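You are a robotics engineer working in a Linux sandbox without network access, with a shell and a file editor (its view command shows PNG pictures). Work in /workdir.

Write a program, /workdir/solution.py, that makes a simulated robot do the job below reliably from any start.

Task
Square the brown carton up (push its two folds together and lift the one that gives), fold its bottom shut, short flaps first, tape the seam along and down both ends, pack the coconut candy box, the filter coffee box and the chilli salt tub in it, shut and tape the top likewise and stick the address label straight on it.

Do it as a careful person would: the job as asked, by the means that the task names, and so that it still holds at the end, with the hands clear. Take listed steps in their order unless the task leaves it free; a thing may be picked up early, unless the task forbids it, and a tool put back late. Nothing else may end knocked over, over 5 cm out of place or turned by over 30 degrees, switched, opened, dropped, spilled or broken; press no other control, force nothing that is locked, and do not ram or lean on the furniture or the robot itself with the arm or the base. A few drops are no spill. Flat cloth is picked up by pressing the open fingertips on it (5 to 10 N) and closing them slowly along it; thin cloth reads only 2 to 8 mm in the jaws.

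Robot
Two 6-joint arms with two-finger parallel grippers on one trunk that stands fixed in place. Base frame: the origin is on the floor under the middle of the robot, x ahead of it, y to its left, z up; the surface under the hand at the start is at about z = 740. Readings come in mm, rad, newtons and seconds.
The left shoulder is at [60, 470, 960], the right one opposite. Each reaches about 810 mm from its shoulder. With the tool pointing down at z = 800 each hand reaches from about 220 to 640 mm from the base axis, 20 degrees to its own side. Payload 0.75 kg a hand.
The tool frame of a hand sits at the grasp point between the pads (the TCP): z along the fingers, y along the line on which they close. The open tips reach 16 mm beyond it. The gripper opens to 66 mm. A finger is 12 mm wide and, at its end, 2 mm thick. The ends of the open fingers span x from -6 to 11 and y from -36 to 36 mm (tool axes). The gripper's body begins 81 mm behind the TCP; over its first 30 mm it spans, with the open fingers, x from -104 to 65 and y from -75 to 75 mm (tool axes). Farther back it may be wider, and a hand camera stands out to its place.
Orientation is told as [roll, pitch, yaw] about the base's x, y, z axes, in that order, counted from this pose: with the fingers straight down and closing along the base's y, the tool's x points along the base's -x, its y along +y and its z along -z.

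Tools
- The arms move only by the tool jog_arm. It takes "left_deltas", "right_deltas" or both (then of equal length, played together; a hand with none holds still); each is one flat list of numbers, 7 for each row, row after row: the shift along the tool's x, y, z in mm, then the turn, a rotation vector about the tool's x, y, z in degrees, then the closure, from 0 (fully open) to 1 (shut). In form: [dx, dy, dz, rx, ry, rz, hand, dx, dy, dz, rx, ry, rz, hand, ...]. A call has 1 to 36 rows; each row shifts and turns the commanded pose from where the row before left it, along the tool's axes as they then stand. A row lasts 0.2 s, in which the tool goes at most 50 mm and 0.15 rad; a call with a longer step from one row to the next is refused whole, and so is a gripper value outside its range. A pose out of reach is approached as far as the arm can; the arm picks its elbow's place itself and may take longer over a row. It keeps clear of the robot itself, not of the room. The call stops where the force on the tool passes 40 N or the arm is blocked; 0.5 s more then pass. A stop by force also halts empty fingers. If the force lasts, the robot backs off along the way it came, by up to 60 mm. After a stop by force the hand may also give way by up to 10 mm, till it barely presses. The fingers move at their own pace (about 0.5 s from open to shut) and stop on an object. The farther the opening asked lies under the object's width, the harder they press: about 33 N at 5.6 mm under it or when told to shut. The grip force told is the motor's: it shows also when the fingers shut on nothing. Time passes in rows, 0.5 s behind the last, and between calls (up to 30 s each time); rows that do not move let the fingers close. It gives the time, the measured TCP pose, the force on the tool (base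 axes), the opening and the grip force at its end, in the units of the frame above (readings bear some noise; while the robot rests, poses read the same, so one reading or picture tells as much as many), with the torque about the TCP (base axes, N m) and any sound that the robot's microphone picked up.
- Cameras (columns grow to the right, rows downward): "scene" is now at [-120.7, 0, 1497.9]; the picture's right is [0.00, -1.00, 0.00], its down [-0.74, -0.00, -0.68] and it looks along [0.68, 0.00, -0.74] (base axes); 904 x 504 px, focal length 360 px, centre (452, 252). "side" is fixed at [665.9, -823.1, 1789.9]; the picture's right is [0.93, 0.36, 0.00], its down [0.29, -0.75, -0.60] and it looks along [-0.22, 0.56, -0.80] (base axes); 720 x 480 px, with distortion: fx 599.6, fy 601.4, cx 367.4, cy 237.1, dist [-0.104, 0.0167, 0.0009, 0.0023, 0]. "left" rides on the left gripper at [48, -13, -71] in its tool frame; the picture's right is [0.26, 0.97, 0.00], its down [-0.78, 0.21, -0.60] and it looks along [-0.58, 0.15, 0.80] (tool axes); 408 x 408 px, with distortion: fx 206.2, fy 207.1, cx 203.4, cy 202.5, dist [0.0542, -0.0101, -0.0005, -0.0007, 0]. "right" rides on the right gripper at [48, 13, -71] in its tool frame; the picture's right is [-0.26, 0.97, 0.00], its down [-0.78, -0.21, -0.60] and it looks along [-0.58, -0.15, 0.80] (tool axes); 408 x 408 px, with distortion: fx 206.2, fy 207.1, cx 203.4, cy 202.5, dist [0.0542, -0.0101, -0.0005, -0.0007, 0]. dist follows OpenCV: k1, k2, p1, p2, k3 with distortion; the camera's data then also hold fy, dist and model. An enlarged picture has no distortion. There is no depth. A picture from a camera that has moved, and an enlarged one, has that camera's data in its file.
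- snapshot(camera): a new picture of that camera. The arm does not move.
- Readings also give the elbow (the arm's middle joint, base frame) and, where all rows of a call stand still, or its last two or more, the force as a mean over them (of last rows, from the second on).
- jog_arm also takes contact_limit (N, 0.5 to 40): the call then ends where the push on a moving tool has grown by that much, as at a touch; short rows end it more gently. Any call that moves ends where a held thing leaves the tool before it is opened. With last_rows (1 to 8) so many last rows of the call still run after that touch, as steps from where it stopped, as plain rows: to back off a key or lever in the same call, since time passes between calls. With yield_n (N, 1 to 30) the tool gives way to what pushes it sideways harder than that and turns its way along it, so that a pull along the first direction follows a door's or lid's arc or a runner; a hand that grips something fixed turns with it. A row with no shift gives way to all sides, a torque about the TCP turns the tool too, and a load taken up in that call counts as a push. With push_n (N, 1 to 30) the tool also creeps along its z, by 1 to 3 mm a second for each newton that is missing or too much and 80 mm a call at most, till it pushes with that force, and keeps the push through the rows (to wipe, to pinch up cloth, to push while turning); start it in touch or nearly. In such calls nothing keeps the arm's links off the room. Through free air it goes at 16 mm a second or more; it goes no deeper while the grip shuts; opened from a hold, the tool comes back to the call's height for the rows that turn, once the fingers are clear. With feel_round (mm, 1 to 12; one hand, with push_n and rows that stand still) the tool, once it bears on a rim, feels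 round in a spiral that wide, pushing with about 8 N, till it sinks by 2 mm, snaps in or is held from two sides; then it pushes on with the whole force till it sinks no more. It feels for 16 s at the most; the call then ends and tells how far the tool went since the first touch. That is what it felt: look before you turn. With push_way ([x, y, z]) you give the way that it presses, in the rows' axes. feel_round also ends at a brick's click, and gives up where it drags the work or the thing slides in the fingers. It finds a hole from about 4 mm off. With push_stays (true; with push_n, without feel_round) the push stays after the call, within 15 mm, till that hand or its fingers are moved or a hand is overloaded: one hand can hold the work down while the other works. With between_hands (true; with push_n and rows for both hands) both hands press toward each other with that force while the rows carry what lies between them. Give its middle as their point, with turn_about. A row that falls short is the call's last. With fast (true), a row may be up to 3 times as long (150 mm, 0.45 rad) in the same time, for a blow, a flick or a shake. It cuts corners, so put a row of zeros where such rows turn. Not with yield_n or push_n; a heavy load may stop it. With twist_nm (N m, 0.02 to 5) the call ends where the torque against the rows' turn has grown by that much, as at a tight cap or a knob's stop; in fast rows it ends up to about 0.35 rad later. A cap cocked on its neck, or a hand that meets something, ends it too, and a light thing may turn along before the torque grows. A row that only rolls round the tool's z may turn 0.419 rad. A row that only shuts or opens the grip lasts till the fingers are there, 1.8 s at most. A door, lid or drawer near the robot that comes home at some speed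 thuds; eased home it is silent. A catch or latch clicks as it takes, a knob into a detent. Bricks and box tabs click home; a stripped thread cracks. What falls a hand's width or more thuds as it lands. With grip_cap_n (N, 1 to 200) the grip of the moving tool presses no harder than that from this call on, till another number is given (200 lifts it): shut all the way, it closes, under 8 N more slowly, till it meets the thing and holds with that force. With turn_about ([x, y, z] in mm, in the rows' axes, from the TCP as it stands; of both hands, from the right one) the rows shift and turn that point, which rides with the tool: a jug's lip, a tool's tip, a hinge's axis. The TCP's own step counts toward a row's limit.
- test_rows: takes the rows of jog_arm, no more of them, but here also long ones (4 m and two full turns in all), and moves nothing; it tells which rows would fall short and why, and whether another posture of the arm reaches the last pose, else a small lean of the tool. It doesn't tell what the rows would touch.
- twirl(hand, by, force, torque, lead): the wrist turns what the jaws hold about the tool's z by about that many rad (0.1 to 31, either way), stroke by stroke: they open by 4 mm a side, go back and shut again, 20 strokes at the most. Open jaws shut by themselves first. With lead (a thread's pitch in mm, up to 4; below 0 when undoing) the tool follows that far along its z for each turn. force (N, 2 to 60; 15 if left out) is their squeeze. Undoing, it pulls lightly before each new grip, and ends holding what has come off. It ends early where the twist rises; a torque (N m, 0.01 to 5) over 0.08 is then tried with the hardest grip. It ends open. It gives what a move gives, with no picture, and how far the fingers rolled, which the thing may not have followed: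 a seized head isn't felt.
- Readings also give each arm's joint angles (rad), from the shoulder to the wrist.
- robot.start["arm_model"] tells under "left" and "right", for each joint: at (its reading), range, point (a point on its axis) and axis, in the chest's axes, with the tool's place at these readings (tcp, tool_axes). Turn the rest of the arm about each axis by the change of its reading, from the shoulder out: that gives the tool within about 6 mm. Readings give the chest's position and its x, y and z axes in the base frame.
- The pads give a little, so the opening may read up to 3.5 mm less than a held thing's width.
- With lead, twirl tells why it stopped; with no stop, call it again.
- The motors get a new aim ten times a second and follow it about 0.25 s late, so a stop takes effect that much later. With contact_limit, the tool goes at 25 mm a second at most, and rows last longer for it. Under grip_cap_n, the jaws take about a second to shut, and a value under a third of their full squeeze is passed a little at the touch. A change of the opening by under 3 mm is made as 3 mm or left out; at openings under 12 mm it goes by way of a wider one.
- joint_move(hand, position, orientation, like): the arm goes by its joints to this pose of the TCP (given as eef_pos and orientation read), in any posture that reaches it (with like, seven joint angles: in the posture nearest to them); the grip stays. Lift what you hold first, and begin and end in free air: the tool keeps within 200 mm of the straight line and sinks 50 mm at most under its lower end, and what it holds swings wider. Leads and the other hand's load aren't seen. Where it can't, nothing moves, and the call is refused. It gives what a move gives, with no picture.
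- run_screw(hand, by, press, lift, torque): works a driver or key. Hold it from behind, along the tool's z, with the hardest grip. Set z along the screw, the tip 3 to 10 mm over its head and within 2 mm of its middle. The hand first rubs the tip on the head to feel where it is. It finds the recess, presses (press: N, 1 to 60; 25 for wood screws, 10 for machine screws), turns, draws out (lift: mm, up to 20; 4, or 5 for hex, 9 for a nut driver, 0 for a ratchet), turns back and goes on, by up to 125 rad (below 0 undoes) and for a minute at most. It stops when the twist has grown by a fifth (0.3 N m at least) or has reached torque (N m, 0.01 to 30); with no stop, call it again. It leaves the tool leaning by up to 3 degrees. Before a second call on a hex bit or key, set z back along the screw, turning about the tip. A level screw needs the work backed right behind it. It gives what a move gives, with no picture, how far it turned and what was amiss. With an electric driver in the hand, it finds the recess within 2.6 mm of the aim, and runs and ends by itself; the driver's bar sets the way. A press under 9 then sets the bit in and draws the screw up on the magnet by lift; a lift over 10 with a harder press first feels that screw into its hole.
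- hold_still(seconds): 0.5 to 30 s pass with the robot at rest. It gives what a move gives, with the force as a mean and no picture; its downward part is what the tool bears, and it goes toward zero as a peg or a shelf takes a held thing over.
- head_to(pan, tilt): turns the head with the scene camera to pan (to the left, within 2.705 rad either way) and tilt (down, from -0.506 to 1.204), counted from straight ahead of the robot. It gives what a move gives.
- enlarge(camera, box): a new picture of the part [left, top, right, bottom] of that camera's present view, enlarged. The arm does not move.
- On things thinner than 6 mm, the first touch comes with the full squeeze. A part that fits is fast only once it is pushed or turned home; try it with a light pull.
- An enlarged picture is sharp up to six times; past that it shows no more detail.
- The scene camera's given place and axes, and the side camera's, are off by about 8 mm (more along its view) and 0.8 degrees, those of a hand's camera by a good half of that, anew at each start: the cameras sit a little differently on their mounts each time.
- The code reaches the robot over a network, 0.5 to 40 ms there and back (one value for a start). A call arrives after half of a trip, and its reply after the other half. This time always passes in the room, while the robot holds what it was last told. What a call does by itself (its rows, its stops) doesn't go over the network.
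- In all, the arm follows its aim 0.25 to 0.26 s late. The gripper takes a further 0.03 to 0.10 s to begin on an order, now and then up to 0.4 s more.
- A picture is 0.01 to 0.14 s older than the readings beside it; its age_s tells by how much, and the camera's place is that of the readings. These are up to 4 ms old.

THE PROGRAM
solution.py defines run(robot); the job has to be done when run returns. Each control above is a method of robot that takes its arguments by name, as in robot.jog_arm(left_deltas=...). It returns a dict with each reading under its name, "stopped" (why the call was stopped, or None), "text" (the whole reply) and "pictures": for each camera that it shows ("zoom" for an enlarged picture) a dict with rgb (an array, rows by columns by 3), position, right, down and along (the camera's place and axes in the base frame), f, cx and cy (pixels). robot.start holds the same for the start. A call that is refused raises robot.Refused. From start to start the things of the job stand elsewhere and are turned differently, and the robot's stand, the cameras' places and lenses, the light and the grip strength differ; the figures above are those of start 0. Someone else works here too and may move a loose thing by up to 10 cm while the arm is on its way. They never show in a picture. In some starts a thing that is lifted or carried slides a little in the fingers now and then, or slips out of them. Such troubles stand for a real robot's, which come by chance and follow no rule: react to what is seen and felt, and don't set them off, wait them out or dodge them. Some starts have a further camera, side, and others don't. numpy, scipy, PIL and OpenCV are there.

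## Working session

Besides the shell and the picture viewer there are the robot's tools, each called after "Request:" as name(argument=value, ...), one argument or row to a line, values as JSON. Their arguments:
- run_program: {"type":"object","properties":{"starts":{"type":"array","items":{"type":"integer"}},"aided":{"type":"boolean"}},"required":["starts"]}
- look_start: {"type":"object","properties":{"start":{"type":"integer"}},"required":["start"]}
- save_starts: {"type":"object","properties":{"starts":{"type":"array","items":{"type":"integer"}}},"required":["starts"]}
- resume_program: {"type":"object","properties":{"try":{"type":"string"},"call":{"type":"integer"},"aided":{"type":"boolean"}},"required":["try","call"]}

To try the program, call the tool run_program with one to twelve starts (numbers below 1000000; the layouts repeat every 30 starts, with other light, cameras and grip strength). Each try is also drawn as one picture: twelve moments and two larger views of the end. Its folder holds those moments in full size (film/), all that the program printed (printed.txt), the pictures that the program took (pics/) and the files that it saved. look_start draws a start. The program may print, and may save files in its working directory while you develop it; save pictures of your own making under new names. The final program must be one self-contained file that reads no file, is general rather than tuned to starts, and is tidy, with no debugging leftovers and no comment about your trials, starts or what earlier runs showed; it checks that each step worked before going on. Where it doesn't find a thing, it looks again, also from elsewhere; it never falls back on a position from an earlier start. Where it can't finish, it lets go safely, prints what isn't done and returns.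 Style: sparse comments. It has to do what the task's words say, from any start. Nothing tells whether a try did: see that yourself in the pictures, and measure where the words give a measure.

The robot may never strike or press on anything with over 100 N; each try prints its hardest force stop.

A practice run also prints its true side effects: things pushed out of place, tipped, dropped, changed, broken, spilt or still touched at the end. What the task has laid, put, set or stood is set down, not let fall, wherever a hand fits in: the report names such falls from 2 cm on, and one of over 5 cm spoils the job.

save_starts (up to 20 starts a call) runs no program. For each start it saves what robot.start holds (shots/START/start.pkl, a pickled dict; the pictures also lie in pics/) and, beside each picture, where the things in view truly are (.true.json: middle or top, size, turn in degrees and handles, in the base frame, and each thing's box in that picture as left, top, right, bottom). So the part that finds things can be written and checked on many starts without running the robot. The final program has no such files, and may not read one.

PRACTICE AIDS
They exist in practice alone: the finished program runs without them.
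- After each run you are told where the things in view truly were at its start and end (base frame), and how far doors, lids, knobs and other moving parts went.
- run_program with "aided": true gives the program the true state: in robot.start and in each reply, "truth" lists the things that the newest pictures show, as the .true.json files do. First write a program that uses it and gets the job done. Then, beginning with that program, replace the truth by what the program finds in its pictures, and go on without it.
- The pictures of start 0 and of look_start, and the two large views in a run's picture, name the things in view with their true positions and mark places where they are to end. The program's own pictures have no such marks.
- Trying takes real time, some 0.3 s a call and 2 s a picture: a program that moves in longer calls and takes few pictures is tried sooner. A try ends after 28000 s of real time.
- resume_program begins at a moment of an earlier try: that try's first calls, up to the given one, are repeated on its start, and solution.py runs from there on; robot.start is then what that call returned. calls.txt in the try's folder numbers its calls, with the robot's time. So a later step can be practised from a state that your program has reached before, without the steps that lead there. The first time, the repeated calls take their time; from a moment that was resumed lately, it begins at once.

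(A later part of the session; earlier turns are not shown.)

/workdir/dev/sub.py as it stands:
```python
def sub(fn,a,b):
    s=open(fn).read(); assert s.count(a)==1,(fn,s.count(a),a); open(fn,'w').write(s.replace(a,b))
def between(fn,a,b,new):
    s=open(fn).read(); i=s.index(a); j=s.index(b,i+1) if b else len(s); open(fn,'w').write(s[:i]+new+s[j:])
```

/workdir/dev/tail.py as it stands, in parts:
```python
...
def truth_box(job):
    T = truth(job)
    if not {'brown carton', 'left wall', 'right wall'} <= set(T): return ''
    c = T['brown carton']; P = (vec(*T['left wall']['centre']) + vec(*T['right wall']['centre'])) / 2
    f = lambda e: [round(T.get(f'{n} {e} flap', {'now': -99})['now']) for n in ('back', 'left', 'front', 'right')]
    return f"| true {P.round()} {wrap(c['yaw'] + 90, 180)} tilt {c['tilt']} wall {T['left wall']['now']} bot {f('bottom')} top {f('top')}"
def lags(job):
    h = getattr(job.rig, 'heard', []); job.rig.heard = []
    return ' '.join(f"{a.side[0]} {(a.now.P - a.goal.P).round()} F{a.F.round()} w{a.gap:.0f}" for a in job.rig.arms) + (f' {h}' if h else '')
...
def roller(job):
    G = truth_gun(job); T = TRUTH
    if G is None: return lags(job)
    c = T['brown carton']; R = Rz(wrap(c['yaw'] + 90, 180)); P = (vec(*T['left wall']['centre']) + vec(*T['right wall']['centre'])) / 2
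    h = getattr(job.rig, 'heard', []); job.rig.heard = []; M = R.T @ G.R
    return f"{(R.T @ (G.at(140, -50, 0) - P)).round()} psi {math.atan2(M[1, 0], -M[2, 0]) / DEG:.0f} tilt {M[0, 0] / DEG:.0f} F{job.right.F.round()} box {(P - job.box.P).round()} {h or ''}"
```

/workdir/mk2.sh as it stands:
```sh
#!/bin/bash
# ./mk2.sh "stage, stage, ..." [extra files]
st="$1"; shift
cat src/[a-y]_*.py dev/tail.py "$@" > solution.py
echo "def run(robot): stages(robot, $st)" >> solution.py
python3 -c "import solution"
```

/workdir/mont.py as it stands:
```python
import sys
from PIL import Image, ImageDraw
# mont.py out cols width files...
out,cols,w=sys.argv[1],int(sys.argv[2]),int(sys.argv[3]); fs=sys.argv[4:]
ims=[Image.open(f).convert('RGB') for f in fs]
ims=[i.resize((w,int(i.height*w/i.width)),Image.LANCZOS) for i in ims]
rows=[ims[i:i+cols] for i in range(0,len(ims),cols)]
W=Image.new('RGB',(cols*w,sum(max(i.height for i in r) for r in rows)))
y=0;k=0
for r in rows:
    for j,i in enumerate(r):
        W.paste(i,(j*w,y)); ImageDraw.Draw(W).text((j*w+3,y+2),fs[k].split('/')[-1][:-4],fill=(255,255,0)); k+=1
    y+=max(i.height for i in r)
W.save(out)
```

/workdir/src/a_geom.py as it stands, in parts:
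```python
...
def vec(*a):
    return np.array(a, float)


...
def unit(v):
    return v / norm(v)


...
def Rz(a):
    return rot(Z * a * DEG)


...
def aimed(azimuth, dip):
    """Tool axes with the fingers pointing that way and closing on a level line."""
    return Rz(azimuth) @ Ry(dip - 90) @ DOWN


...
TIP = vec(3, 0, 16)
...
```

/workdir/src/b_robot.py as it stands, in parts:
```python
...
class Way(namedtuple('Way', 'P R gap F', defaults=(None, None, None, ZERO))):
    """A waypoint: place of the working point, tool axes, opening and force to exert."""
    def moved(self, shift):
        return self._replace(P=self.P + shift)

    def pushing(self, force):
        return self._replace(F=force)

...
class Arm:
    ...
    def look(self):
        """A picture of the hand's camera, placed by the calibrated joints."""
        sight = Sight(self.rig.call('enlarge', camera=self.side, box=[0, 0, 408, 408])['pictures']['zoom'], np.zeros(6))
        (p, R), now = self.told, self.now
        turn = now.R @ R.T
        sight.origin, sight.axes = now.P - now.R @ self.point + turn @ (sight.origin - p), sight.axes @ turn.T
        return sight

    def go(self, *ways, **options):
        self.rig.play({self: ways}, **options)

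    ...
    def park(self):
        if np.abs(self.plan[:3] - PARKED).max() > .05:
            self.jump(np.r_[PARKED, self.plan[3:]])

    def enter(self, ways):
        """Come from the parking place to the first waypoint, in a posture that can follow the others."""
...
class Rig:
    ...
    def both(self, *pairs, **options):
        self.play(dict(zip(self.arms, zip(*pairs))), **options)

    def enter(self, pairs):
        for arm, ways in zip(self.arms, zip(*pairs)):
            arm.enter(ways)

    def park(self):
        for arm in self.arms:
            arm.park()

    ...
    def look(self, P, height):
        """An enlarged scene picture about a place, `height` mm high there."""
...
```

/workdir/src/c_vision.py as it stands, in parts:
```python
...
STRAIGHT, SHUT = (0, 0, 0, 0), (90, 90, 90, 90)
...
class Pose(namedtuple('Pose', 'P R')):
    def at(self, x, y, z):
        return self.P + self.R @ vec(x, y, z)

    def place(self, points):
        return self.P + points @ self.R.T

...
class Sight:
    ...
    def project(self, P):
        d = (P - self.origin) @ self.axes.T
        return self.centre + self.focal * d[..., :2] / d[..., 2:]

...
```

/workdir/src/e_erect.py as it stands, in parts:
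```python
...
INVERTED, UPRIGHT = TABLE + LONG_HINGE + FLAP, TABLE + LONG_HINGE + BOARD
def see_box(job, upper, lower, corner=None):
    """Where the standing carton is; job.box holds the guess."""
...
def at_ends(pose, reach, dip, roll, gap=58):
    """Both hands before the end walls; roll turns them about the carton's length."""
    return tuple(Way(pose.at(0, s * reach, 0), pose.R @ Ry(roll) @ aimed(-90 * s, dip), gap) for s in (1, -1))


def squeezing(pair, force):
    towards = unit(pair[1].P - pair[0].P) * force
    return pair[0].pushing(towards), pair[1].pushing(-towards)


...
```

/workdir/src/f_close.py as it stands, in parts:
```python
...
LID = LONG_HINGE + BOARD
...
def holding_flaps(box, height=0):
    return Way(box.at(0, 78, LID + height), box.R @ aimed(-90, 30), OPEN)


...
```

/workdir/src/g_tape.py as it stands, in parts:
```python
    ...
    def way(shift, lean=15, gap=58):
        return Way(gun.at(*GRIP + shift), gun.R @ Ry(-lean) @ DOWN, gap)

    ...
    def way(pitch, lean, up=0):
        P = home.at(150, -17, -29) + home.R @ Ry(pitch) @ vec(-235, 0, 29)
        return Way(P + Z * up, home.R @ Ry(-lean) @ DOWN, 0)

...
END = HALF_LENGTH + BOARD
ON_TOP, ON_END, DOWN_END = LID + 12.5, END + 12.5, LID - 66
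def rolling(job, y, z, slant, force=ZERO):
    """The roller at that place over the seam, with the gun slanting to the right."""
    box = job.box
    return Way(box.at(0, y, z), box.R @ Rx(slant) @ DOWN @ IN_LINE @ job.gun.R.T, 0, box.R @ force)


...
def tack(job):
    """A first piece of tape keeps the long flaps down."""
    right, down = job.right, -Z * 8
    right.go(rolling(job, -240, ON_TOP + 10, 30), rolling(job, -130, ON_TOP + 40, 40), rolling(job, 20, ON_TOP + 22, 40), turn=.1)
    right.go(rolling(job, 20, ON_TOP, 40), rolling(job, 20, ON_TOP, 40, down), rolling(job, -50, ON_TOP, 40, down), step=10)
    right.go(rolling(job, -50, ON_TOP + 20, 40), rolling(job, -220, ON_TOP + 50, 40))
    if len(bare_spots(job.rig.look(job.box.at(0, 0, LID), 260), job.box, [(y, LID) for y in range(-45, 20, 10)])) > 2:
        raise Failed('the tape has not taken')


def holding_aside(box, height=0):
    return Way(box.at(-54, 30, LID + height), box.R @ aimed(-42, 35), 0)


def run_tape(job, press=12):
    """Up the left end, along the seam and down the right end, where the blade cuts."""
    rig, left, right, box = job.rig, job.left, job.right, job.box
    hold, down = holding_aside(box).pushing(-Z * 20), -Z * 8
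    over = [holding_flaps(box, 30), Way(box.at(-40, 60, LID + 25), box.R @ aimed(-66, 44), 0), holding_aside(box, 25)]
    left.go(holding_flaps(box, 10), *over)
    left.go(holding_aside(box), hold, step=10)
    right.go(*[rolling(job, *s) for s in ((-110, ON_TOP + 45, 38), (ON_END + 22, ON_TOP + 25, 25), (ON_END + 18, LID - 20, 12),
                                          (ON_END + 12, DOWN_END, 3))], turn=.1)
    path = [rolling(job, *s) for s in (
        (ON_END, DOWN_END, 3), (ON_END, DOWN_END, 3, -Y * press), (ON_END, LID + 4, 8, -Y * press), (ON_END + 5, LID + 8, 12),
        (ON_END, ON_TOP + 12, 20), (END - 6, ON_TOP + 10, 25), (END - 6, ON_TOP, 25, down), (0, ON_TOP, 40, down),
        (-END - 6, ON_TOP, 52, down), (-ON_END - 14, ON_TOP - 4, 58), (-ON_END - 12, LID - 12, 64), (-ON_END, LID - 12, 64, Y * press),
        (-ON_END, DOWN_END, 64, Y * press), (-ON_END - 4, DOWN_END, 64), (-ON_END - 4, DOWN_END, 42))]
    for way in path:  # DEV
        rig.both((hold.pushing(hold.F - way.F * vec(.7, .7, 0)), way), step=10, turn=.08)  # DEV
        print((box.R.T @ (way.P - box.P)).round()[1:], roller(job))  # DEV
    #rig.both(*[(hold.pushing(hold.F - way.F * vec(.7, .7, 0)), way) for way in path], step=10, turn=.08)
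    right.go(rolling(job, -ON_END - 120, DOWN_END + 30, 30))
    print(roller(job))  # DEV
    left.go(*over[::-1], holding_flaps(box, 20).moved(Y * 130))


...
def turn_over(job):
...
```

```bash
cd /workdir
python3 - <<'E'
import sys; sys.path.insert(0,'dev')
from sub import *
between('src/g_tape.py','def turn_over(job):',None,'''def turn_over(job):
    """Squeeze the end walls at the carton's balance and roll it upright."""
    rig, start = job.rig, job.box
    end = vec(*job.work[:2], UPRIGHT)
    first, high, last = INVERTED - 10, INVERTED + 45, UPRIGHT + 10

    def held(u, z, reach=112, dip=0):
        P = start.P + (end - start.P) * u
        return at_ends(Pose(vec(*P[:2], z), Rz(start.yaw * (1 - u))), reach, 14 * u - 7 + dip, 180 - 180 * u)

    carry = [held(0, first + 30)] + [held(u, high) for u in np.linspace(0, 1, 13)[1:-1]] + [held(1, INVERTED)]
    away = held(1, last + 70, 190, 20)
    rig.enter([held(0, high, 190, -10), held(0, first, 140)] + carry + [held(1, last, dip=6), away])
    rig.both(held(0, first + 10, 150), held(0, first, 130))
    rig.both(held(0, first), squeezing(held(0, first), 16), step=10, hold=1)
    print('squeeze', lags(job), truth_box(job))  # DEV
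    rig.both(*[squeezing(pair, 16) for pair in carry], step=20, turn=.1)
    print('rolled', lags(job), truth_box(job))  # DEV
    rig.both(squeezing(held(1, last + 12), 16), squeezing(held(1, last - 4, dip=6), 16), step=12, hold=1)
    print('down', lags(job), truth_box(job))  # DEV
    rig.both(held(1, last - 2, dip=6), held(1, last + 2, 125, 6), step=8)
    rig.both(away)
    job.box = Pose(end, np.eye(3))
    see_box(job, STRAIGHT, SHUT, 90)
''')
between('src/g_tape.py','    for way in path:  # DEV','    right.go(rolling(job, -ON_END - 120','''    rig.both(*[(hold.pushing(hold.F - way.F * vec(.7, .7, 0)), way) for way in path], step=10, turn=.08)
''')
E
./mk2.sh "bearings, make_room, crack, square, stand, shut1, shut2, take_gun, tack, run_tape, put_gun_back, check_tape, turn_over"
```

```text
(no output)
```

Request:
resume_program(
  try="runs/060_start16",
  call=219,
  aided=true,
)

```text
start 16: the program ran to its end; ended at 369 s after 49 calls; force stops 0; side effects: none; picture: runs/063_start16/film.png
truly, at the start (base frame, mm): brown carton middle [450.0, -120.0, 742.0], turned -90.0 degrees; coconut candy box middle [414.0, 209.0, 757.0], turned 0.0 degrees; brown carton inside top [405.0, -120.0, 823.0], turned -90.0 degrees; filter coffee box middle [431.0, 281.0, 760.0], turned 179.0 degrees; chilli salt tub middle [314.0, 302.0, 763.0], turned 32.0 degrees; address label middle [555.0, 160.0, 815.0], turned -90.0 degrees; brown carton left bottom flap middle [363.0, -90.0, 748.0], turned to 0.0 degrees (shut 90.0, open 0.0); brown carton front bottom flap middle [359.0, -120.0, 742.0], turned to 0.0 degrees (shut 90.0, open 0.0); brown carton left wall middle [450.0, -90.0, 748.0], turned to 2.0 degrees (shut 90.0, open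 0.0); brown carton back bottom flap middle [359.0, -280.0, 751.0], turned to 0.0 degrees (shut 90.0, open 0.0); brown carton left top flap middle [537.0, -90.0, 748.0], turned to 0.0 degrees (shut 90.0, open 0.0); brown carton back wall middle [450.0, -280.0, 751.0], turned to 178.0 degrees (shut 90.0, open 0.0); brown carton right bottom flap middle [363.0, -310.0, 745.0], turned to -0.0 degrees (shut 90.0, open 0.0); brown carton front top flap middle [541.0, -120.0, 742.0], turned to 0.0 degrees (shut 90.0, open 0.0); label feeder middle [581.0, 160.0, 777.0], turned -90.0 degrees; brown carton right wall middle [450.0, -310.0, 745.0], turned to 2.0 degrees (shut 90.0, open 0.0)
truly, at the end (base frame, mm): brown carton middle [449.0, -234.0, 792.0], turned -89.0 degrees; coconut candy box middle [414.0, 209.0, 757.0], turned 0.0 degrees; filter coffee box middle [431.0, 281.0, 760.0], turned 179.0 degrees; chilli salt tub middle [314.0, 302.0, 763.0], turned 32.0 degrees; address label middle [555.0, 160.0, 815.0], turned -90.0 degrees; brown carton right top flap middle [369.0, -346.0, 880.0], turned to 0.0 degrees (shut 90.0, open 0.0); brown carton left top flap middle [365.0, -122.0, 880.0], turned to -0.0 degrees (shut 90.0, open 0.0); brown carton right wall middle [368.0, -346.0, 792.0], turned to 91.0 degrees (shut 90.0, open 0.0); brown carton left wall middle [365.0, -122.0, 792.0], turned to 91.0 degrees (shut 90.0, open 0.0); brown carton right bottom flap middle [369.0, -305.0, 746.0], turned to 90.0 degrees (shut 90.0, open 0.0); brown carton left bottom flap middle [365.0, -163.0, 746.0], turned to 90.0 degrees (shut 90.0, open 0.0); red tape gun middle [480.0, -536.0, 769.0], turned 9.0 degrees; brown carton back top flap middle [286.0, -234.0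, 884.0], turned to 1.1 degrees (shut 90.0, open 0.0); brown carton front top flap middle [448.0, -234.0, 884.0], turned to 0.4 degrees (shut 90.0, open 0.0); brown carton back wall middle [285.0, -234.0, 792.0], turned to 89.0 degrees (shut 90.0, open 0.0); brown carton front bottom flap middle [408.0, -235.0, 742.0], turned to 90.3 degrees (shut 90.0, open 0.0)
truly, parts that move: brown carton left bottom flap turns from 90 (shut) to 0 (open) degrees: 0 at the start, 0 to 90 on the way, 90 at the end; brown carton front bottom flap turns from 90 (shut) to 0 (open) degrees: 0 at the start, 0 to 90.3 on the way, 90.3 at the end; brown carton left wall turns from 90 (shut) to 0 (open) degrees: 2 at the start, 2 to 91 on the way, 91 at the end; brown carton back bottom flap turns from 90 (shut) to 0 (open) degrees: 0 at the start, 0 to 90.3 on the way, 90.2 at the end; brown carton left top flap turns from 90 (shut) to 0 (open) degrees: 0 at the start, 0 to 0 on the way, -0 at the end; brown carton back wall turns from 90 (shut) to 0 (open) degrees: 178 at the start, 89 to 178 on the way, 89 at the end; brown carton right bottom flap turns from 90 (shut) to 0 (open) degrees: -0 at the start, -0 to 92.3 on the way, 90 at the end; brown carton front top flap turns from 90 (shut) to 0 (open) degrees: 0 at the start, -1.3 to 1 on the way, 0.4 at the end
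[2 -270 9] psi 25 tilt 1 F[-5 6 -9] box [-4 13 0] ['rip, rip', 'snap', 'rip, rip, rip', 'rip, rip, snap, rip', 'snap, rip', 'snap']
MARK run_tape 229 t 318
laid l [0 1 -2] F[4 -6 -4] w66 r [2 0 2] F[3 1 4] w22 [480 -536 770]
back [9.368 1.768 0] -2.0
MARK put_gun_back 236 t 330
box [367 -220.5 -0.2] 0.99 | true [365 -217 871] 0.0 tilt 90 wall 91.0 bot [90, 90, 90, 92] top [2, 0, 1, 0]
[0.01, 0.0, 0.01, 0.67, 0.65, 0.63, 0.64, 0.63, 0.63, 0.65, 0.63, 0.64, 0.63, 0.66, 0.64, 0.64, 0.66]
[0.39, 0.35, 0.35, 0.26]
[0.05, 0.0, 0.43, 0.43]
MARK check_tape 247 t 338
squeeze l [3 2 -2] F[-6 27 6] w58 r [-1 -2 -1] F[4 -22 -2] w58 | true [367 -216 871] -1.0 tilt 90 wall 91.0 bot [90, 90, 90, 92] top [1, 0, 1, 0]
rolled l [0 1 -4] F[-4 24 5] w58 r [0 -2 0] F[4 -18 3] w58 | true [365 -232 858] 1.0 tilt 90 wall 91.0 bot [90, 90, 90, 90] top [1, 0, 0, 0]
down l [0 -1 2] F[-4 26 3] w58 r [2 -4 3] F[4 -22 -2] w58 | true [366 -234 792] 1.0 tilt 90 wall 91.0 bot [90, 90, 90, 90] top [1, 0, 0, 0]
box [367 -236 0] 0.96 | true [366 -234 792] 1.0 tilt 90 wall 91.0 bot [90, 90, 90, 90] top [1, 0, 0, 0]
MARK turn_over 268 t 369
```

View /workdir/runs/063_start16/film.png

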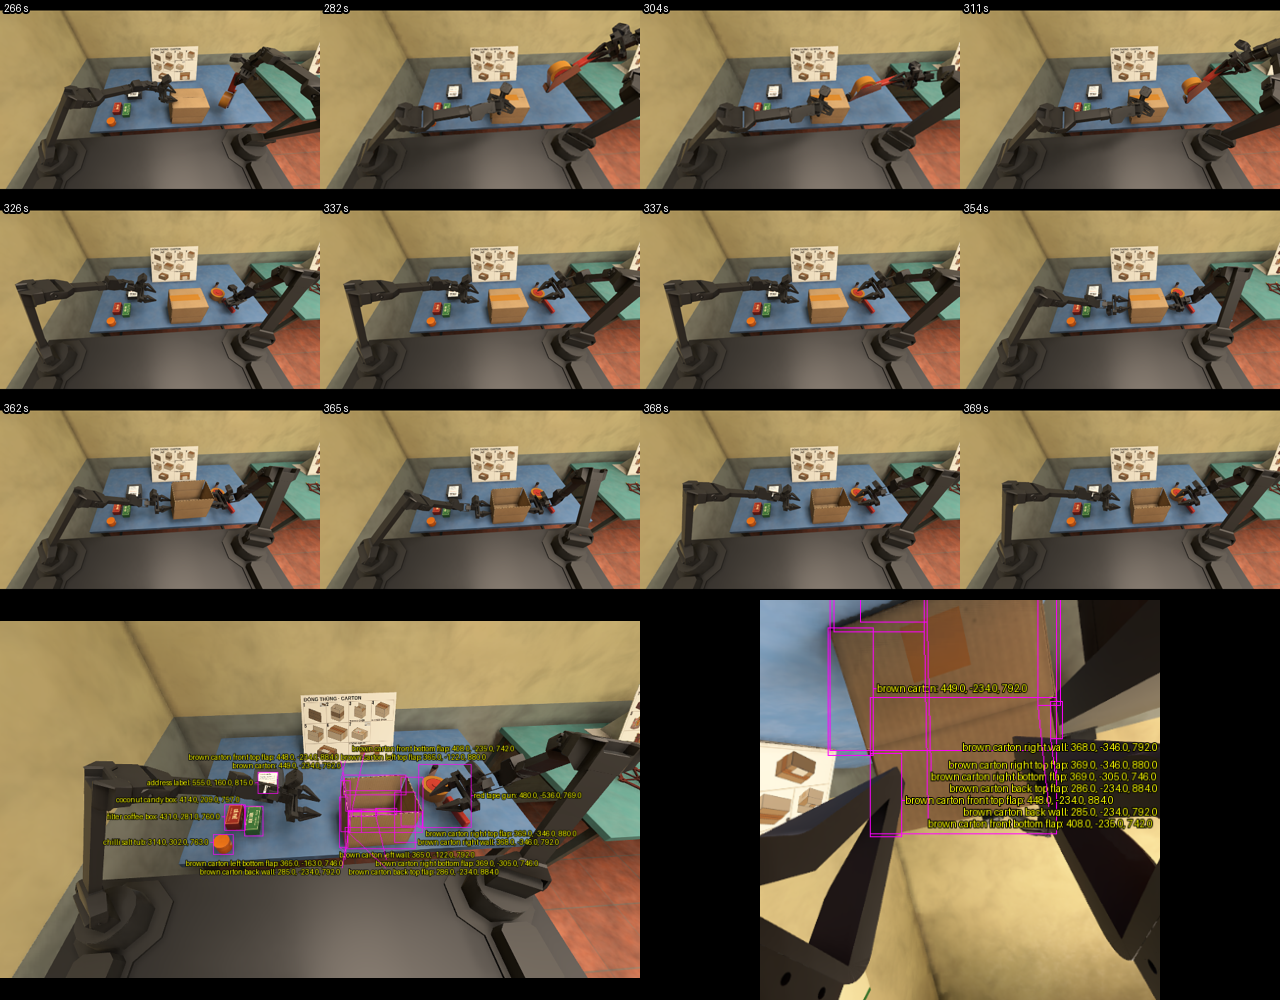

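```bash
cd /workdir; ls runs/063_start16 runs/063_start16/pics | head -60; tail -50 runs/063_start16/calls.txt | cut -c1-150
```

```text
runs/063_start16:
calls.txt
film
film.png
pics
printed.txt
solution.py
state2.pkl

runs/063_start16/pics:
266_scene.json
266_scene.png
271_scene.json
271_scene.png
274_zoom.json
274_zoom.png
281_zoom.json
281_zoom.png
282_scene.json
282_scene.png
283_zoom.json
283_zoom.png
284_zoom.json
284_zoom.png
285_zoom.json
285_zoom.png
297_scene.json
297_scene.png
300_scene.json
300_scene.png
302_scene.json
302_scene.png
305_zoom.json
305_zoom.png
306_scene.json
306_scene.png
219 277.6 s hold_still
220 282.4 s jog_arm
221 284.5 s jog_arm
222 288.8 s jog_arm
223 296.7 s jog_arm
224 304.5 s jog_arm
225 309.9 s jog_arm
226 311.2 s jog_arm
227 311.2 s snapshot
228 317.1 s jog_arm
229 318.1 s hold_still
230 320.5 s jog_arm
231 325.8 s jog_arm
232 325.9 s snapshot
233 327.2 s jog_arm
234 329.0 s jog_arm
235 329.0 s enlarge
236 330.2 s hold_still
237 331.3 s joint_move
238 333.3 s joint_move
239 334.5 s joint_move
240 335.8 s jog_arm
241 336.5 s jog_arm
242 336.5 s enlarge
243 336.7 s snapshot
244 336.7 s enlarge
245 336.8 s enlarge
246 336.8 s enlarge
247 337.9 s hold_still
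248 339.5 s joint_move
249 342.1 s joint_move
250 343.6 s joint_move
251 344.4 s jog_arm
252 345.6 s joint_move
253 348.5 s joint_move
254 349.7 s joint_move
255 350.5 s jog_arm
256 351.6 s jog_arm
257 353.6 s jog_arm
258 353.6 s snapshot
259 361.4 s jog_arm
260 362.4 s jog_arm
261 362.4 s snapshot
262 364.6 s jog_arm
263 364.6 s snapshot
264 366.4 s jog_arm
265 367.5 s jog_arm
266 367.5 s enlarge
267 367.7 s snapshot
268 368.7 s hold_still
```

```bash
cd /workdir; python3 mont.py /tmp/m.png 3 500 runs/063_start16/pics/283_zoom.png runs/063_start16/pics/284_zoom.png runs/063_start16/pics/285_zoom.png
```

```text
(no output)
```

View /tmp/m.png

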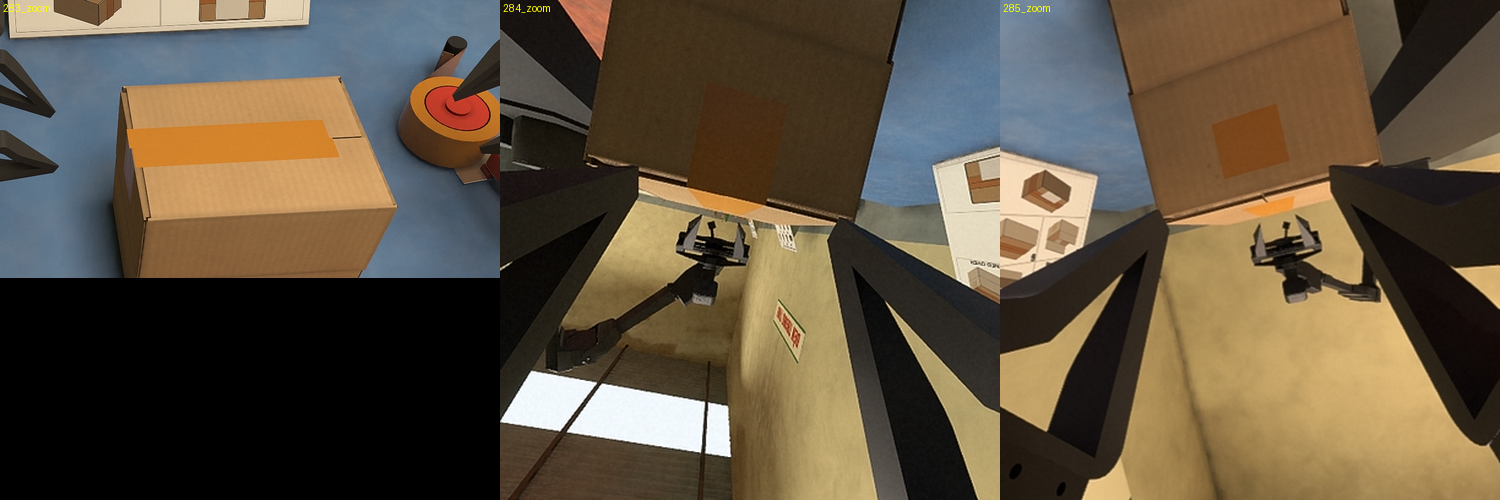

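```bash
cd /workdir; grep -A22 "MARK tack" runs/060_start16/printed.txt | cut -c1-170; grep -n "held gun" runs/059_start16/printed.txt | cut -c1-200
```

```text
MARK tack 219 t 278
[126 -12] [1 130 -14] psi 4 tilt 0 F[11 16 3] box [-4 5 0] ['rip, rip', 'snap']
[126 -12] [8 127 -18] psi 8 tilt 0 F[8 19 1] box [-4 5 0] 
[126 58] [13 122 57] psi 12 tilt 1 F[4 12 1] box [-4 5 0] ['rip, rip']
[130 62] [4 137 58] psi 13 tilt -0 F[10 13 7] box [-4 5 0] 
[126 78] [2 134 76] psi 21 tilt -1 F[10 10 6] box [-4 5 0] 
[107 76] [4 115 76] psi 26 tilt -0 F[9 7 4] box [-4 5 0] 
[107 66] [-3 118 63] psi 27 tilt -1 F[6 7 4] box [-4 5 0] 
[0 66] [3 11 65] psi 43 tilt -1 F[7 1 3] box [-6 5 0] ['rip, rip, rip']
[-119 66] [5 -122 58] psi 51 tilt -1 F[-6 6 -6] box [-6 5 0] ['snap, rip, rip']
[-138 62] [7 -133 62] psi 58 tilt -1 F[-6 6 -6] box [-6 5 0] 
[-136 59] [7 -130 59] psi 64 tilt -1 F[1 0 0] box [-6 5 0] 
[-126 59] [-8 -96 74] psi 67 tilt -5 F[6 -8 -6] box [-6 5 0] 
[-126 -12] [-4 -67 66] psi 80 tilt -4 F[0 -4 13] box [-6 5 0] ['snap, rip']
[-130 -12] [10 -83 67] psi 81 tilt -1 F[-5 6 9] box [-4 5 0] ['rip']
[-130 -12] [21 -56 67] psi 62 tilt 2 F[-3 -2 10] box [-2 5 0] 
[14 -258 8] psi 26 tilt 1 F[-5 6 -9] box [-4 5 0] ['snap']
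MARK run_tape 256 t 325
laid l [0 2 0] F[6 -6 -2] w66 r [2 -1 2] F[2 -1 2] w22 [483 -536 771]
back [12.22 0.5987 0] -1.25
MARK put_gun_back 263 t 337
box [365.5 -228 -2.8] 0.99 | true [364 -225 871] -2.0 tilt 90 wall 91.0 bot [90, 90, 90, 92] top [2, 0, -1, 0]
[0.72, 0.67, 0.67, 0.67, 0.66, 0.65, 0.63, 0.64, 0.62, 0.63, 0.64, 0.64, 0.64, 0.64, 0.64, 0.63, 0.68]
15:held gun [-23.2 -0.4 -7.6] 0.94 [-96.2 -36.6 211.8] | true roller in tool [-93.4 -33.9 212] turn [-0.1 -22.7 4.8]
16:held gun [16.5 7.1 -9.1] 0.97 [56.9 -36.9 228] | true roller in tool [51.4 -35.1 228.1] turn [0.7 16.4 -2.4]
```

```bash
cd /workdir; cat > dev/x2.py <<'E'
def run_tape(job, press=12):
    rig, left, right, box = job.rig, job.left, job.right, job.box
    hold, down = holding_aside(box).pushing(-Z * 20), -Z * 8
    over = [holding_flaps(box, 30), Way(box.at(-40, 60, LID + 25), box.R @ aimed(-66, 44), 0), holding_aside(box, 25)]
    left.go(holding_flaps(box, 10), *over)
    left.go(holding_aside(box), hold, step=10)
    right.go(*[rolling(job, *s) for s in ((-110, ON_TOP + 45, 38), (ON_END + 22, ON_TOP + 25, 25), (ON_END + 18, LID - 20, 12),
                                          (ON_END + 12, DOWN_END, 3))], turn=.1)
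    path = [rolling(job, *s) for s in (
        (ON_END, DOWN_END, 3), (ON_END, DOWN_END, 3, -Y * press), (ON_END, LID + 4, 8, -Y * press), (ON_END + 5, LID + 8, 12),
        (ON_END, ON_TOP + 12, 20), (END - 6, ON_TOP + 10, 25), (END - 6, ON_TOP, 25, down), (60, ON_TOP, 30, down))]
    rig.both(*[(hold.pushing(hold.F - way.F * vec(.7, .7, 0)), way) for way in path], step=10, turn=.08)
    print(roller(job))
    path = [rolling(job, y, ON_TOP, 35, down) for y in range(40, -121, -20)]
    path += [rolling(job, *s) for s in ((-115, ON_TOP, 60, down), (-ON_END - 14, ON_TOP - 4, 62), (-ON_END - 12, LID - 10, 64), (-ON_END, LID - 10, 64, Y * press),
       (-ON_END, LID - 25, 64, Y * press),(-ON_END, LID - 40, 64, Y * press), (-ON_END, LID - 55, 64, Y * press),  (-ON_END, DOWN_END, 64, Y * press), (-ON_END - 4, DOWN_END, 64), (-ON_END - 4, DOWN_END, 42))]
    for way in path:
        rig.both((hold.pushing(hold.F - way.F * vec(.7, .7, 0)), way), step=10, turn=.08)
        print((box.R.T @ (way.P - box.P)).round()[1:], roller(job))
    right.go(rolling(job, -ON_END - 120, DOWN_END + 30, 30))
    print(roller(job))
    left.go(*over[::-1], holding_flaps(box, 20).moved(Y * 130))
E
./mk2.sh "bearings, make_room, crack, square, stand, shut1, shut2, take_gun, tack, run_tape, put_gun_back, check_tape" dev/x2.py
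```

```text
(no output)
```

Request:
resume_program(
  try="runs/060_start16",
  call=219,
  aided=true,
)

```text
start 16: the program ran to its end; ended at 349 s after 65 calls; force stops 0; side effects: none; picture: runs/064_start16/film.png
truly, at the start (base frame, mm): brown carton middle [450.0, -120.0, 742.0], turned -90.0 degrees; coconut candy box middle [414.0, 209.0, 757.0], turned 0.0 degrees; brown carton inside top [405.0, -120.0, 823.0], turned -90.0 degrees; filter coffee box middle [431.0, 281.0, 760.0], turned 179.0 degrees; chilli salt tub middle [314.0, 302.0, 763.0], turned 32.0 degrees; address label middle [555.0, 160.0, 815.0], turned -90.0 degrees; brown carton left bottom flap middle [363.0, -90.0, 748.0], turned to 0.0 degrees (shut 90.0, open 0.0); brown carton front bottom flap middle [359.0, -120.0, 742.0], turned to 0.0 degrees (shut 90.0, open 0.0); brown carton left wall middle [450.0, -90.0, 748.0], turned to 2.0 degrees (shut 90.0, open 0.0); brown carton back bottom flap middle [359.0, -280.0, 751.0], turned to 0.0 degrees (shut 90.0, open 0.0); brown carton left top flap middle [537.0, -90.0, 748.0], turned to 0.0 degrees (shut 90.0, open 0.0); brown carton back wall middle [450.0, -280.0, 751.0], turned to 178.0 degrees (shut 90.0, open 0.0); brown carton right bottom flap middle [363.0, -310.0, 745.0], turned to -0.0 degrees (shut 90.0, open 0.0); brown carton front top flap middle [541.0, -120.0, 742.0], turned to 0.0 degrees (shut 90.0, open 0.0); label feeder middle [581.0, 160.0, 777.0], turned -90.0 degrees; brown carton right wall middle [450.0, -310.0, 745.0], turned to 2.0 degrees (shut 90.0, open 0.0)
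truly, at the end (base frame, mm): brown carton middle [284.0, -220.0, 871.0], turned -89.0 degrees; coconut candy box middle [414.0, 209.0, 757.0], turned 0.0 degrees; brown carton inside top [366.0, -219.0, 916.0], turned -89.0 degrees; filter coffee box middle [431.0, 281.0, 760.0], turned 179.0 degrees; chilli salt tub middle [314.0, 302.0, 763.0], turned 32.0 degrees; address label middle [555.0, 160.0, 815.0], turned -90.0 degrees; brown carton left wall middle [364.0, -106.0, 871.0], turned to 91.0 degrees (shut 90.0, open 0.0); brown carton right wall middle [367.0, -329.0, 871.0], turned to 91.0 degrees (shut 90.0, open 0.0); brown carton left bottom flap middle [366.0, -146.0, 918.0], turned to 90.0 degrees (shut 90.0, open 0.0); brown carton right bottom flap middle [366.0, -289.0, 917.0], turned to 92.2 degrees (shut 90.0, open 0.0); brown carton left top flap middle [364.0, -106.0, 784.0], turned to -0.0 degrees (shut 90.0, open 0.0); brown carton right top flap middle [367.0, -329.0, 784.0], turned to 0.0 degrees (shut 90.0, open 0.0); brown carton back bottom flap middle [407.0, -215.0, 922.0], turned to 90.3 degrees (shut 90.0, open 0.0); brown carton front bottom flap middle [325.0, -219.0, 922.0], turned to 90.3 degrees (shut 90.0, open 0.0); brown carton back wall middle [448.0, -215.0, 871.0], turned to 89.0 degrees (shut 90.0, open 0.0); red tape gun middle [480.0, -537.0, 769.0], turned 9.0 degrees
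truly, parts that move: brown carton left bottom flap turns from 90 (shut) to 0 (open) degrees: 0 at the start, 0 to 90 on the way, 90 at the end; brown carton front bottom flap turns from 90 (shut) to 0 (open) degrees: 0 at the start, 0 to 90.3 on the way, 90.3 at the end; brown carton left wall turns from 90 (shut) to 0 (open) degrees: 2 at the start, 2 to 91 on the way, 91 at the end; brown carton back bottom flap turns from 90 (shut) to 0 (open) degrees: 0 at the start, 0 to 90.3 on the way, 90.3 at the end; brown carton left top flap turns from 90 (shut) to 0 (open) degrees: 0 at the start, 0 to 0 on the way, -0 at the end; brown carton back wall turns from 90 (shut) to 0 (open) degrees: 178 at the start, 89 to 178 on the way, 89 at the end; brown carton right bottom flap turns from 90 (shut) to 0 (open) degrees: -0 at the start, -0 to 92.3 on the way, 92.2 at the end; brown carton front top flap turns from 90 (shut) to 0 (open) degrees: 0 at the start, -0.9 to 2 on the way, 1.9 at the end
[2 75 66] psi 33 tilt -1 F[6 4 6] box [-4 5 0] ['rip, rip', 'snap', 'rip, rip, rip']
[40 66] [3 55 66] psi 38 tilt -1 F[6 2 5] box [-4 5 0] ['rip']
[20 66] [3 33 66] psi 38 tilt -1 F[6 3 5] box [-4 5 0] ['rip']
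[0 66] [3 15 66] psi 38 tilt -1 F[6 3 5] box [-4 5 0] ['rip']
[-20 66] [3 -7 66] psi 38 tilt -1 F[5 2 3] box [-4 5 0] ['rip']
[-40 66] [3 -27 66] psi 38 tilt -1 F[5 2 2] box [-4 5 0] ['rip']
[-60 66] [3 -48 66] psi 38 tilt -1 F[-1 1 -1] box [-4 5 0] ['rip']
[-80 66] [4 -68 66] psi 38 tilt -1 F[-5 3 -6] box [-4 5 0] ['rip']
[-100 66] [4 -88 66] psi 38 tilt -1 F[-6 3 -7] box [-4 5 0] 
[-120 66] [5 -109 66] psi 38 tilt -1 F[-5 4 -6] box [-4 5 0] 
[-115 66] [3 -127 43] psi 56 tilt -1 F[2 0 -1] box [-4 5 0] ['snap, rip']
[-140 62] [6 -137 58] psi 61 tilt -1 F[-5 6 -6] box [-4 5 0] 
[-138 44] [7 -135 42] psi 63 tilt -1 F[1 0 0] box [-4 5 0] 
[-126 44] [2 -127 33] psi 60 tilt 0 F[4 -14 -6] box [-4 8 0] ['rip']
[-126 29] [-4 -126 24] psi 61 tilt 1 F[0 -9 1] box [-4 12 0] 
[-126 14] [-4 -127 8] psi 61 tilt 1 F[0 -9 1] box [-4 12 0] ['rip']
[-126 -1] [-4 -127 -6] psi 61 tilt 1 F[0 -9 0] box [-4 12 0] 
[-126 -12] [-4 -127 -18] psi 61 tilt 1 F[2 -10 2] box [-4 12 0] 
[-130 -12] [0 -143 -29] psi 59 tilt 2 F[-5 6 -3] box [-4 12 0] 
[-130 -12] [2 -150 -26] psi 37 tilt 2 F[-1 -1 -9] box [-4 12 0] 
[-2 -271 9] psi 24 tilt 2 F[-5 6 -9] box [-4 12 0] ['snap']
MARK run_tape 266 t 330
laid l [0 2 1] F[5 -6 -2] w66 r [2 -1 2] F[2 0 4] w22 [480 -537 771]
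back [9.469 1.502 0] -2.0
MARK put_gun_back 273 t 342
box [369 -222 0.8] 0.98 | true [366 -218 871] 1.0 tilt 90 wall 91.0 bot [90, 90, 90, 92] top [2, 0, 2, 0]
[0.7, 0.31, 0.0, 0.68, 0.65, 0.64, 0.63, 0.62, 0.63, 0.64, 0.63, 0.64, 0.64, 0.64, 0.65, 0.63, 0.65]
[0.36, 0.35, 0.28, 0.2]
[0.47, 0.44, 0.42, 0.36]
MARK check_tape 284 t 349
```

```bash
cd /workdir
python3 - <<'E'
import sys; sys.path.insert(0,'dev')
from sub import *
f='src/g_tape.py'
sub(f,"right, down = job.right, -Z * 8","right, down = job.right, -Z * 14")
sub(f,"hold, down = holding_aside(box).pushing(-Z * 20), -Z * 8","hold, down = holding_aside(box).pushing(-Z * 20), -Z * (press + 4)")
between(f,"(END - 6, ON_TOP, 25, down), (0, ON_TOP, 40, down)","    rig.both(*[(hold.pushing",'''(END - 6, ON_TOP, 25, down), (-END + 12, ON_TOP, 30, down),
        (-ON_END - 6, ON_TOP, 30, down / 2), (-ON_END - 16, ON_TOP - 4, 45), (-ON_END - 12, LID - 12, 64), (-ON_END, LID - 12, 64),
        (-ON_END, LID - 12, 64, Y * press), (-ON_END, LID + 1, 64, Y * press), (-ON_END, DOWN_END, 64, Y * press),
        (-ON_END, DOWN_END, 42, Y * 5), (-ON_END - 10, DOWN_END, 42))]
''')
E
sed -n '/^def run_tape/,/^def check_tape/p' src/g_tape.py; cat dev/layouts.py; python3 dev/layouts.py
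```

```text
def run_tape(job, press=12):
    """Up the left end, along the seam and down the right end, where the blade cuts."""
    rig, left, right, box = job.rig, job.left, job.right, job.box
    hold, down = holding_aside(box).pushing(-Z * 20), -Z * (press + 4)
    over = [holding_flaps(box, 30), Way(box.at(-40, 60, LID + 25), box.R @ aimed(-66, 44), 0), holding_aside(box, 25)]
    left.go(holding_flaps(box, 10), *over)
    left.go(holding_aside(box), hold, step=10)
    right.go(*[rolling(job, *s) for s in ((-110, ON_TOP + 45, 38), (ON_END + 22, ON_TOP + 25, 25), (ON_END + 18, LID - 20, 12),
                                          (ON_END + 12, DOWN_END, 3))], turn=.1)
    path = [rolling(job, *s) for s in (
        (ON_END, DOWN_END, 3), (ON_END, DOWN_END, 3, -Y * press), (ON_END, LID + 4, 8, -Y * press), (ON_END + 5, LID + 8, 12),
        (ON_END, ON_TOP + 12, 20), (END - 6, ON_TOP + 10, 25), (END - 6, ON_TOP, 25, down), (-END + 12, ON_TOP, 30, down),
        (-ON_END - 6, ON_TOP, 30, down / 2), (-ON_END - 16, ON_TOP - 4, 45), (-ON_END - 12, LID - 12, 64), (-ON_END, LID - 12, 64),
        (-ON_END, LID - 12, 64, Y * press), (-ON_END, LID + 1, 64, Y * press), (-ON_END, DOWN_END, 64, Y * press),
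        (-ON_END, DOWN_END, 42, Y * 5), (-ON_END - 10, DOWN_END, 42))]
    rig.both(*[(hold.pushing(hold.F - way.F * vec(.7, .7, 0)), way) for way in path], step=10, turn=.08)
    right.go(rolling(job, -ON_END - 120, DOWN_END + 30, 30))
    print(roller(job))  # DEV
    left.go(*over[::-1], holding_flaps(box, 20).moved(Y * 130))


def check_tape(job):
import json,glob
def layout(i):
    T={}
    for fn in glob.glob(f'/workdir/shots/{i}/pics/*.true.json'):
        t=json.load(open(fn)); t=t if isinstance(t,list) else t.get('things',t)
        for x in t: T[x['name']]=x
    return T
if __name__=='__main__':
    for i in range(30):
        T=layout(i)
        print(i,*[f"{n.split()[1][:4]} {T[n]['centre'][0]:.0f},{T[n]['centre'][1]:.0f},{T[n]['yaw']:.0f}" if n in T else '-' for n in ('red tape gun','coconut candy box','filter coffee box','chilli salt tub','address label')],sep=' | ')
0 | - | cand 323,93,1 | coff 441,300,-16 | salt 332,209,-111 | labe 472,144,-115
1 | - | cand 414,44,-22 | coff 310,145,0 | salt 352,266,110 | labe 505,160,-90
2 | - | cand 336,39,159 | coff 336,148,-160 | salt 367,297,79 | labe 566,101,-111
3 | - | cand 481,100,166 | coff 428,319,-73 | salt 354,140,-51 | labe 552,235,-103
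4 | - | cand 481,194,91 | coff 352,166,-31 | salt 423,313,-132 | labe 592,202,-71
5 | - | cand 389,104,87 | coff 293,67,53 | salt 404,270,-19 | labe 520,193,-67
6 | - | cand 400,140,-155 | coff 381,258,-21 | salt 461,395,-92 | labe 582,250,-78
7 | - | cand 360,52,-9 | coff 318,148,-3 | salt 326,280,38 | labe 495,152,-95
8 | - | cand 340,183,-98 | coff 407,370,150 | salt 477,95,-31 | labe 555,210,-90
9 | - | cand 386,131,-12 | coff 393,253,-83 | salt 314,228,-176 | labe 526,140,-73
10 | - | cand 433,153,78 | coff 309,340,-100 | salt 482,348,55 | labe 555,210,-90
11 | - | cand 392,90,-6 | coff 498,270,-174 | salt 526,96,-132 | labe 658,167,-79
12 | - | cand 320,60,0 | coff 437,260,0 | salt 282,302,103 | labe 505,160,-90
13 | - | cand 488,19,-22 | coff 253,222,152 | salt 305,68,34 | labe 471,181,-80
14 | - | cand 340,151,-47 | coff 300,336,100 | salt 428,280,5 | labe 505,210,-90
15 | - | cand 371,88,-156 | coff 424,221,-11 | salt 514,58,10 | labe 622,110,-91
16 | - | cand 414,209,0 | coff 431,281,179 | salt 314,302,32 | labe 555,160,-90
17 | tape 533,-502,28 | cand 555,61,-11 | coff 400,81,79 | salt 388,233,100 | labe 572,192,-102
18 | - | cand 326,271,-58 | coff 436,320,79 | salt 445,226,-90 | labe 555,260,-90
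19 | - | cand 553,45,-179 | coff 340,293,-140 | salt 398,83,-168 | labe 559,162,-78
20 | - | cand 364,169,8 | coff 436,292,129 | salt 524,111,138 | labe 643,207,-98
21 | - | cand 370,60,0 | coff 360,145,0 | salt 314,313,159 | labe 555,160,-90
22 | - | cand 384,58,0 | coff 560,37,5 | salt 381,291,-164 | labe 555,160,-90
23 | - | cand 398,339,107 | coff 340,221,6 | salt 476,118,-91 | labe 555,210,-90
24 | - | cand 429,98,16 | coff 434,245,-141 | salt 316,316,62 | labe 587,222,-111
25 | - | cand 314,84,15 | coff 457,305,-170 | salt 313,211,-9 | labe 456,190,-101
26 | - | cand 573,41,162 | coff 383,49,-111 | salt 466,280,131 | labe 555,160,-90
27 | - | cand 317,57,-12 | coff 333,348,-7 | salt 297,253,-5 | labe 457,79,-91
28 | - | cand 431,154,10 | coff 427,369,-156 | salt 576,68,114 | labe 542,268,-91
29 | - | cand 374,114,177 | coff 495,301,-157 | salt 333,241,-171 | labe 539,176,-87
```

```bash
cd /workdir; grep -h "^errors" runs/0[45]*/printed.txt | cut -c1-200; cat > dev/x3.py <<'E'
def profile(job):
    rig, right = job.rig, job.right
    rig.park()
    P = vec(330, -300, 1130)
    v = unit(P + vec(0, -90, 0) - rig.wide.origin)
    for i, s in enumerate((1, -1)):
        z = unit(Y - v * (v @ Y)); R = np.column_stack([np.cross(v * s, z), v * s, z])
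        w = Way(P, R, 52)
        try: right.enter([w])
        except Failed as e: print(e); continue
        now = right.now; hand = Pose(now.P - now.R @ TIP, now.R)
        sg = rig.look(hand.at(0, 0, -90), 300); im = sg.rgb.copy()
        xs, zs = np.meshgrid(np.arange(-140, 100, .4), np.arange(-240, 40, .4))
        u = sg.project(hand.place(np.dstack([xs, xs * 0 - s * 15, zs]))).astype(np.float32)
        out = cv2.remap(np.clip(im * 1.6, 0, 255).astype(np.uint8), u[..., 0], u[..., 1], cv2.INTER_LINEAR)
        out[::50] = 255, 0, 0; out[:, ::50] = 255, 0, 0
        Image.fromarray(out).save(f'prof{i}.png')
E
./mk2.sh "bearings, make_room, crack, square, stand, shut1, shut2, take_gun, tack, run_tape, put_gun_back, check_tape, turn_over, profile" dev/x3.py
```

```text
errors candy [ 6.6 -6.9] 0.0 coffee [10.5 -8.9] 0.0 salt [ 9.6 -7.4] 21.0 tape [-1.5 -6.3] -2.0 label [ 7.7 -9.7] -0.8 work [ 365. -235.  740.]
errors candy [ 5.4 -3.1] 1.0 coffee [ 5.9 -3.1] 1.0 salt [ 5.6 -2.7] -32.0 tape [ 0.2 -2. ] 0.0 label [ 5.8 -4.2] -0.2 work [ 365. -235.  740.]
errors candy [5.6 -2.7] 0.0 coffee [6.8 -2.7] -1.0 salt [6.5 -4.2] 42.0 tape [-0.5 -5.2] 0.0 label [7.1 -5.3] -0.5 work [402 -235 740]
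errors candy [6.4 -3] 0.0 coffee [6.6 -3] 1.0 salt [6.2 -2.7] -32.0 tape [2.8 -3.5] -0.5 label [6.6 -4.2] 0.1 work [365 -235 740]
```

Request:
resume_program(
  try="runs/063_start16",
  call=268,
  aided=false,
)

```text
start 16: the program ran to its end; ended at 386 s after 12 calls; force stops 0; side effects: none; picture: runs/065_start16/film.png
truly, at the start (base frame, mm): brown carton middle [450.0, -120.0, 742.0], turned -90.0 degrees; coconut candy box middle [414.0, 209.0, 757.0], turned 0.0 degrees; brown carton inside top [405.0, -120.0, 823.0], turned -90.0 degrees; filter coffee box middle [431.0, 281.0, 760.0], turned 179.0 degrees; chilli salt tub middle [314.0, 302.0, 763.0], turned 32.0 degrees; address label middle [555.0, 160.0, 815.0], turned -90.0 degrees; brown carton left bottom flap middle [363.0, -90.0, 748.0], turned to 0.0 degrees (shut 90.0, open 0.0); brown carton front bottom flap middle [359.0, -120.0, 742.0], turned to 0.0 degrees (shut 90.0, open 0.0); brown carton left wall middle [450.0, -90.0, 748.0], turned to 2.0 degrees (shut 90.0, open 0.0); brown carton back bottom flap middle [359.0, -280.0, 751.0], turned to 0.0 degrees (shut 90.0, open 0.0); brown carton left top flap middle [537.0, -90.0, 748.0], turned to 0.0 degrees (shut 90.0, open 0.0); brown carton back wall middle [450.0, -280.0, 751.0], turned to 178.0 degrees (shut 90.0, open 0.0); brown carton right bottom flap middle [363.0, -310.0, 745.0], turned to -0.0 degrees (shut 90.0, open 0.0); brown carton front top flap middle [541.0, -120.0, 742.0], turned to 0.0 degrees (shut 90.0, open 0.0); label feeder middle [581.0, 160.0, 777.0], turned -90.0 degrees; brown carton right wall middle [450.0, -310.0, 745.0], turned to 2.0 degrees (shut 90.0, open 0.0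)
truly, at the end (base frame, mm): brown carton middle [449.0, -234.0, 792.0], turned -89.0 degrees; coconut candy box middle [414.0, 209.0, 757.0], turned 0.0 degrees; filter coffee box middle [431.0, 281.0, 760.0], turned 179.0 degrees; chilli salt tub middle [314.0, 302.0, 763.0], turned 32.0 degrees; address label middle [555.0, 160.0, 815.0], turned -90.0 degrees; brown carton right top flap middle [369.0, -346.0, 880.0], turned to 0.0 degrees (shut 90.0, open 0.0); brown carton back top flap middle [286.0, -234.0, 884.0], turned to 1.1 degrees (shut 90.0, open 0.0); brown carton front top flap middle [448.0, -234.0, 884.0], turned to 0.4 degrees (shut 90.0, open 0.0); brown carton left top flap middle [365.0, -122.0, 880.0], turned to -0.0 degrees (shut 90.0, open 0.0); brown carton right wall middle [368.0, -346.0, 792.0], turned to 91.0 degrees (shut 90.0, open 0.0); brown carton back wall middle [285.0, -234.0, 792.0], turned to 89.0 degrees (shut 90.0, open 0.0); brown carton right bottom flap middle [369.0, -305.0, 746.0], turned to 90.0 degrees (shut 90.0, open 0.0); brown carton left wall middle [365.0, -122.0, 792.0], turned to 91.0 degrees (shut 90.0, open 0.0); brown carton back bottom flap middle [326.0, -233.0, 742.0], turned to 90.2 degrees (shut 90.0, open 0.0); brown carton front bottom flap middle [408.0, -235.0, 742.0], turned to 90.3 degrees (shut 90.0, open 0.0); brown carton left bottom flap middle [365.0, -163.0, 746.0], turned to 90.0 degrees (shut 90.0, open 0.0)
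truly, parts that move: brown carton left bottom flap turns from 90 (shut) to 0 (open) degrees: 0 at the start, 0 to 90 on the way, 90 at the end; brown carton front bottom flap turns from 90 (shut) to 0 (open) degrees: 0 at the start, 0 to 90.3 on the way, 90.3 at the end; brown carton left wall turns from 90 (shut) to 0 (open) degrees: 2 at the start, 2 to 91 on the way, 91 at the end; brown carton back bottom flap turns from 90 (shut) to 0 (open) degrees: 0 at the start, 0 to 90.3 on the way, 90.2 at the end; brown carton left top flap turns from 90 (shut) to 0 (open) degrees: 0 at the start, 0 to 0 on the way, -0 at the end; brown carton back wall turns from 90 (shut) to 0 (open) degrees: 178 at the start, 89 to 178 on the way, 89 at the end; brown carton right bottom flap turns from 90 (shut) to 0 (open) degrees: -0 at the start, -0 to 92.3 on the way, 90 at the end; brown carton front top flap turns from 90 (shut) to 0 (open) degrees: 0 at the start, -0.9 to 1 on the way, 0.4 at the end
MARK profile 280 t 386
```

```bash
cd /workdir; python3 mont.py /tmp/m.png 2 600 runs/065_start16/prof0.png runs/065_start16/prof1.png
```

```text
(no output)
```

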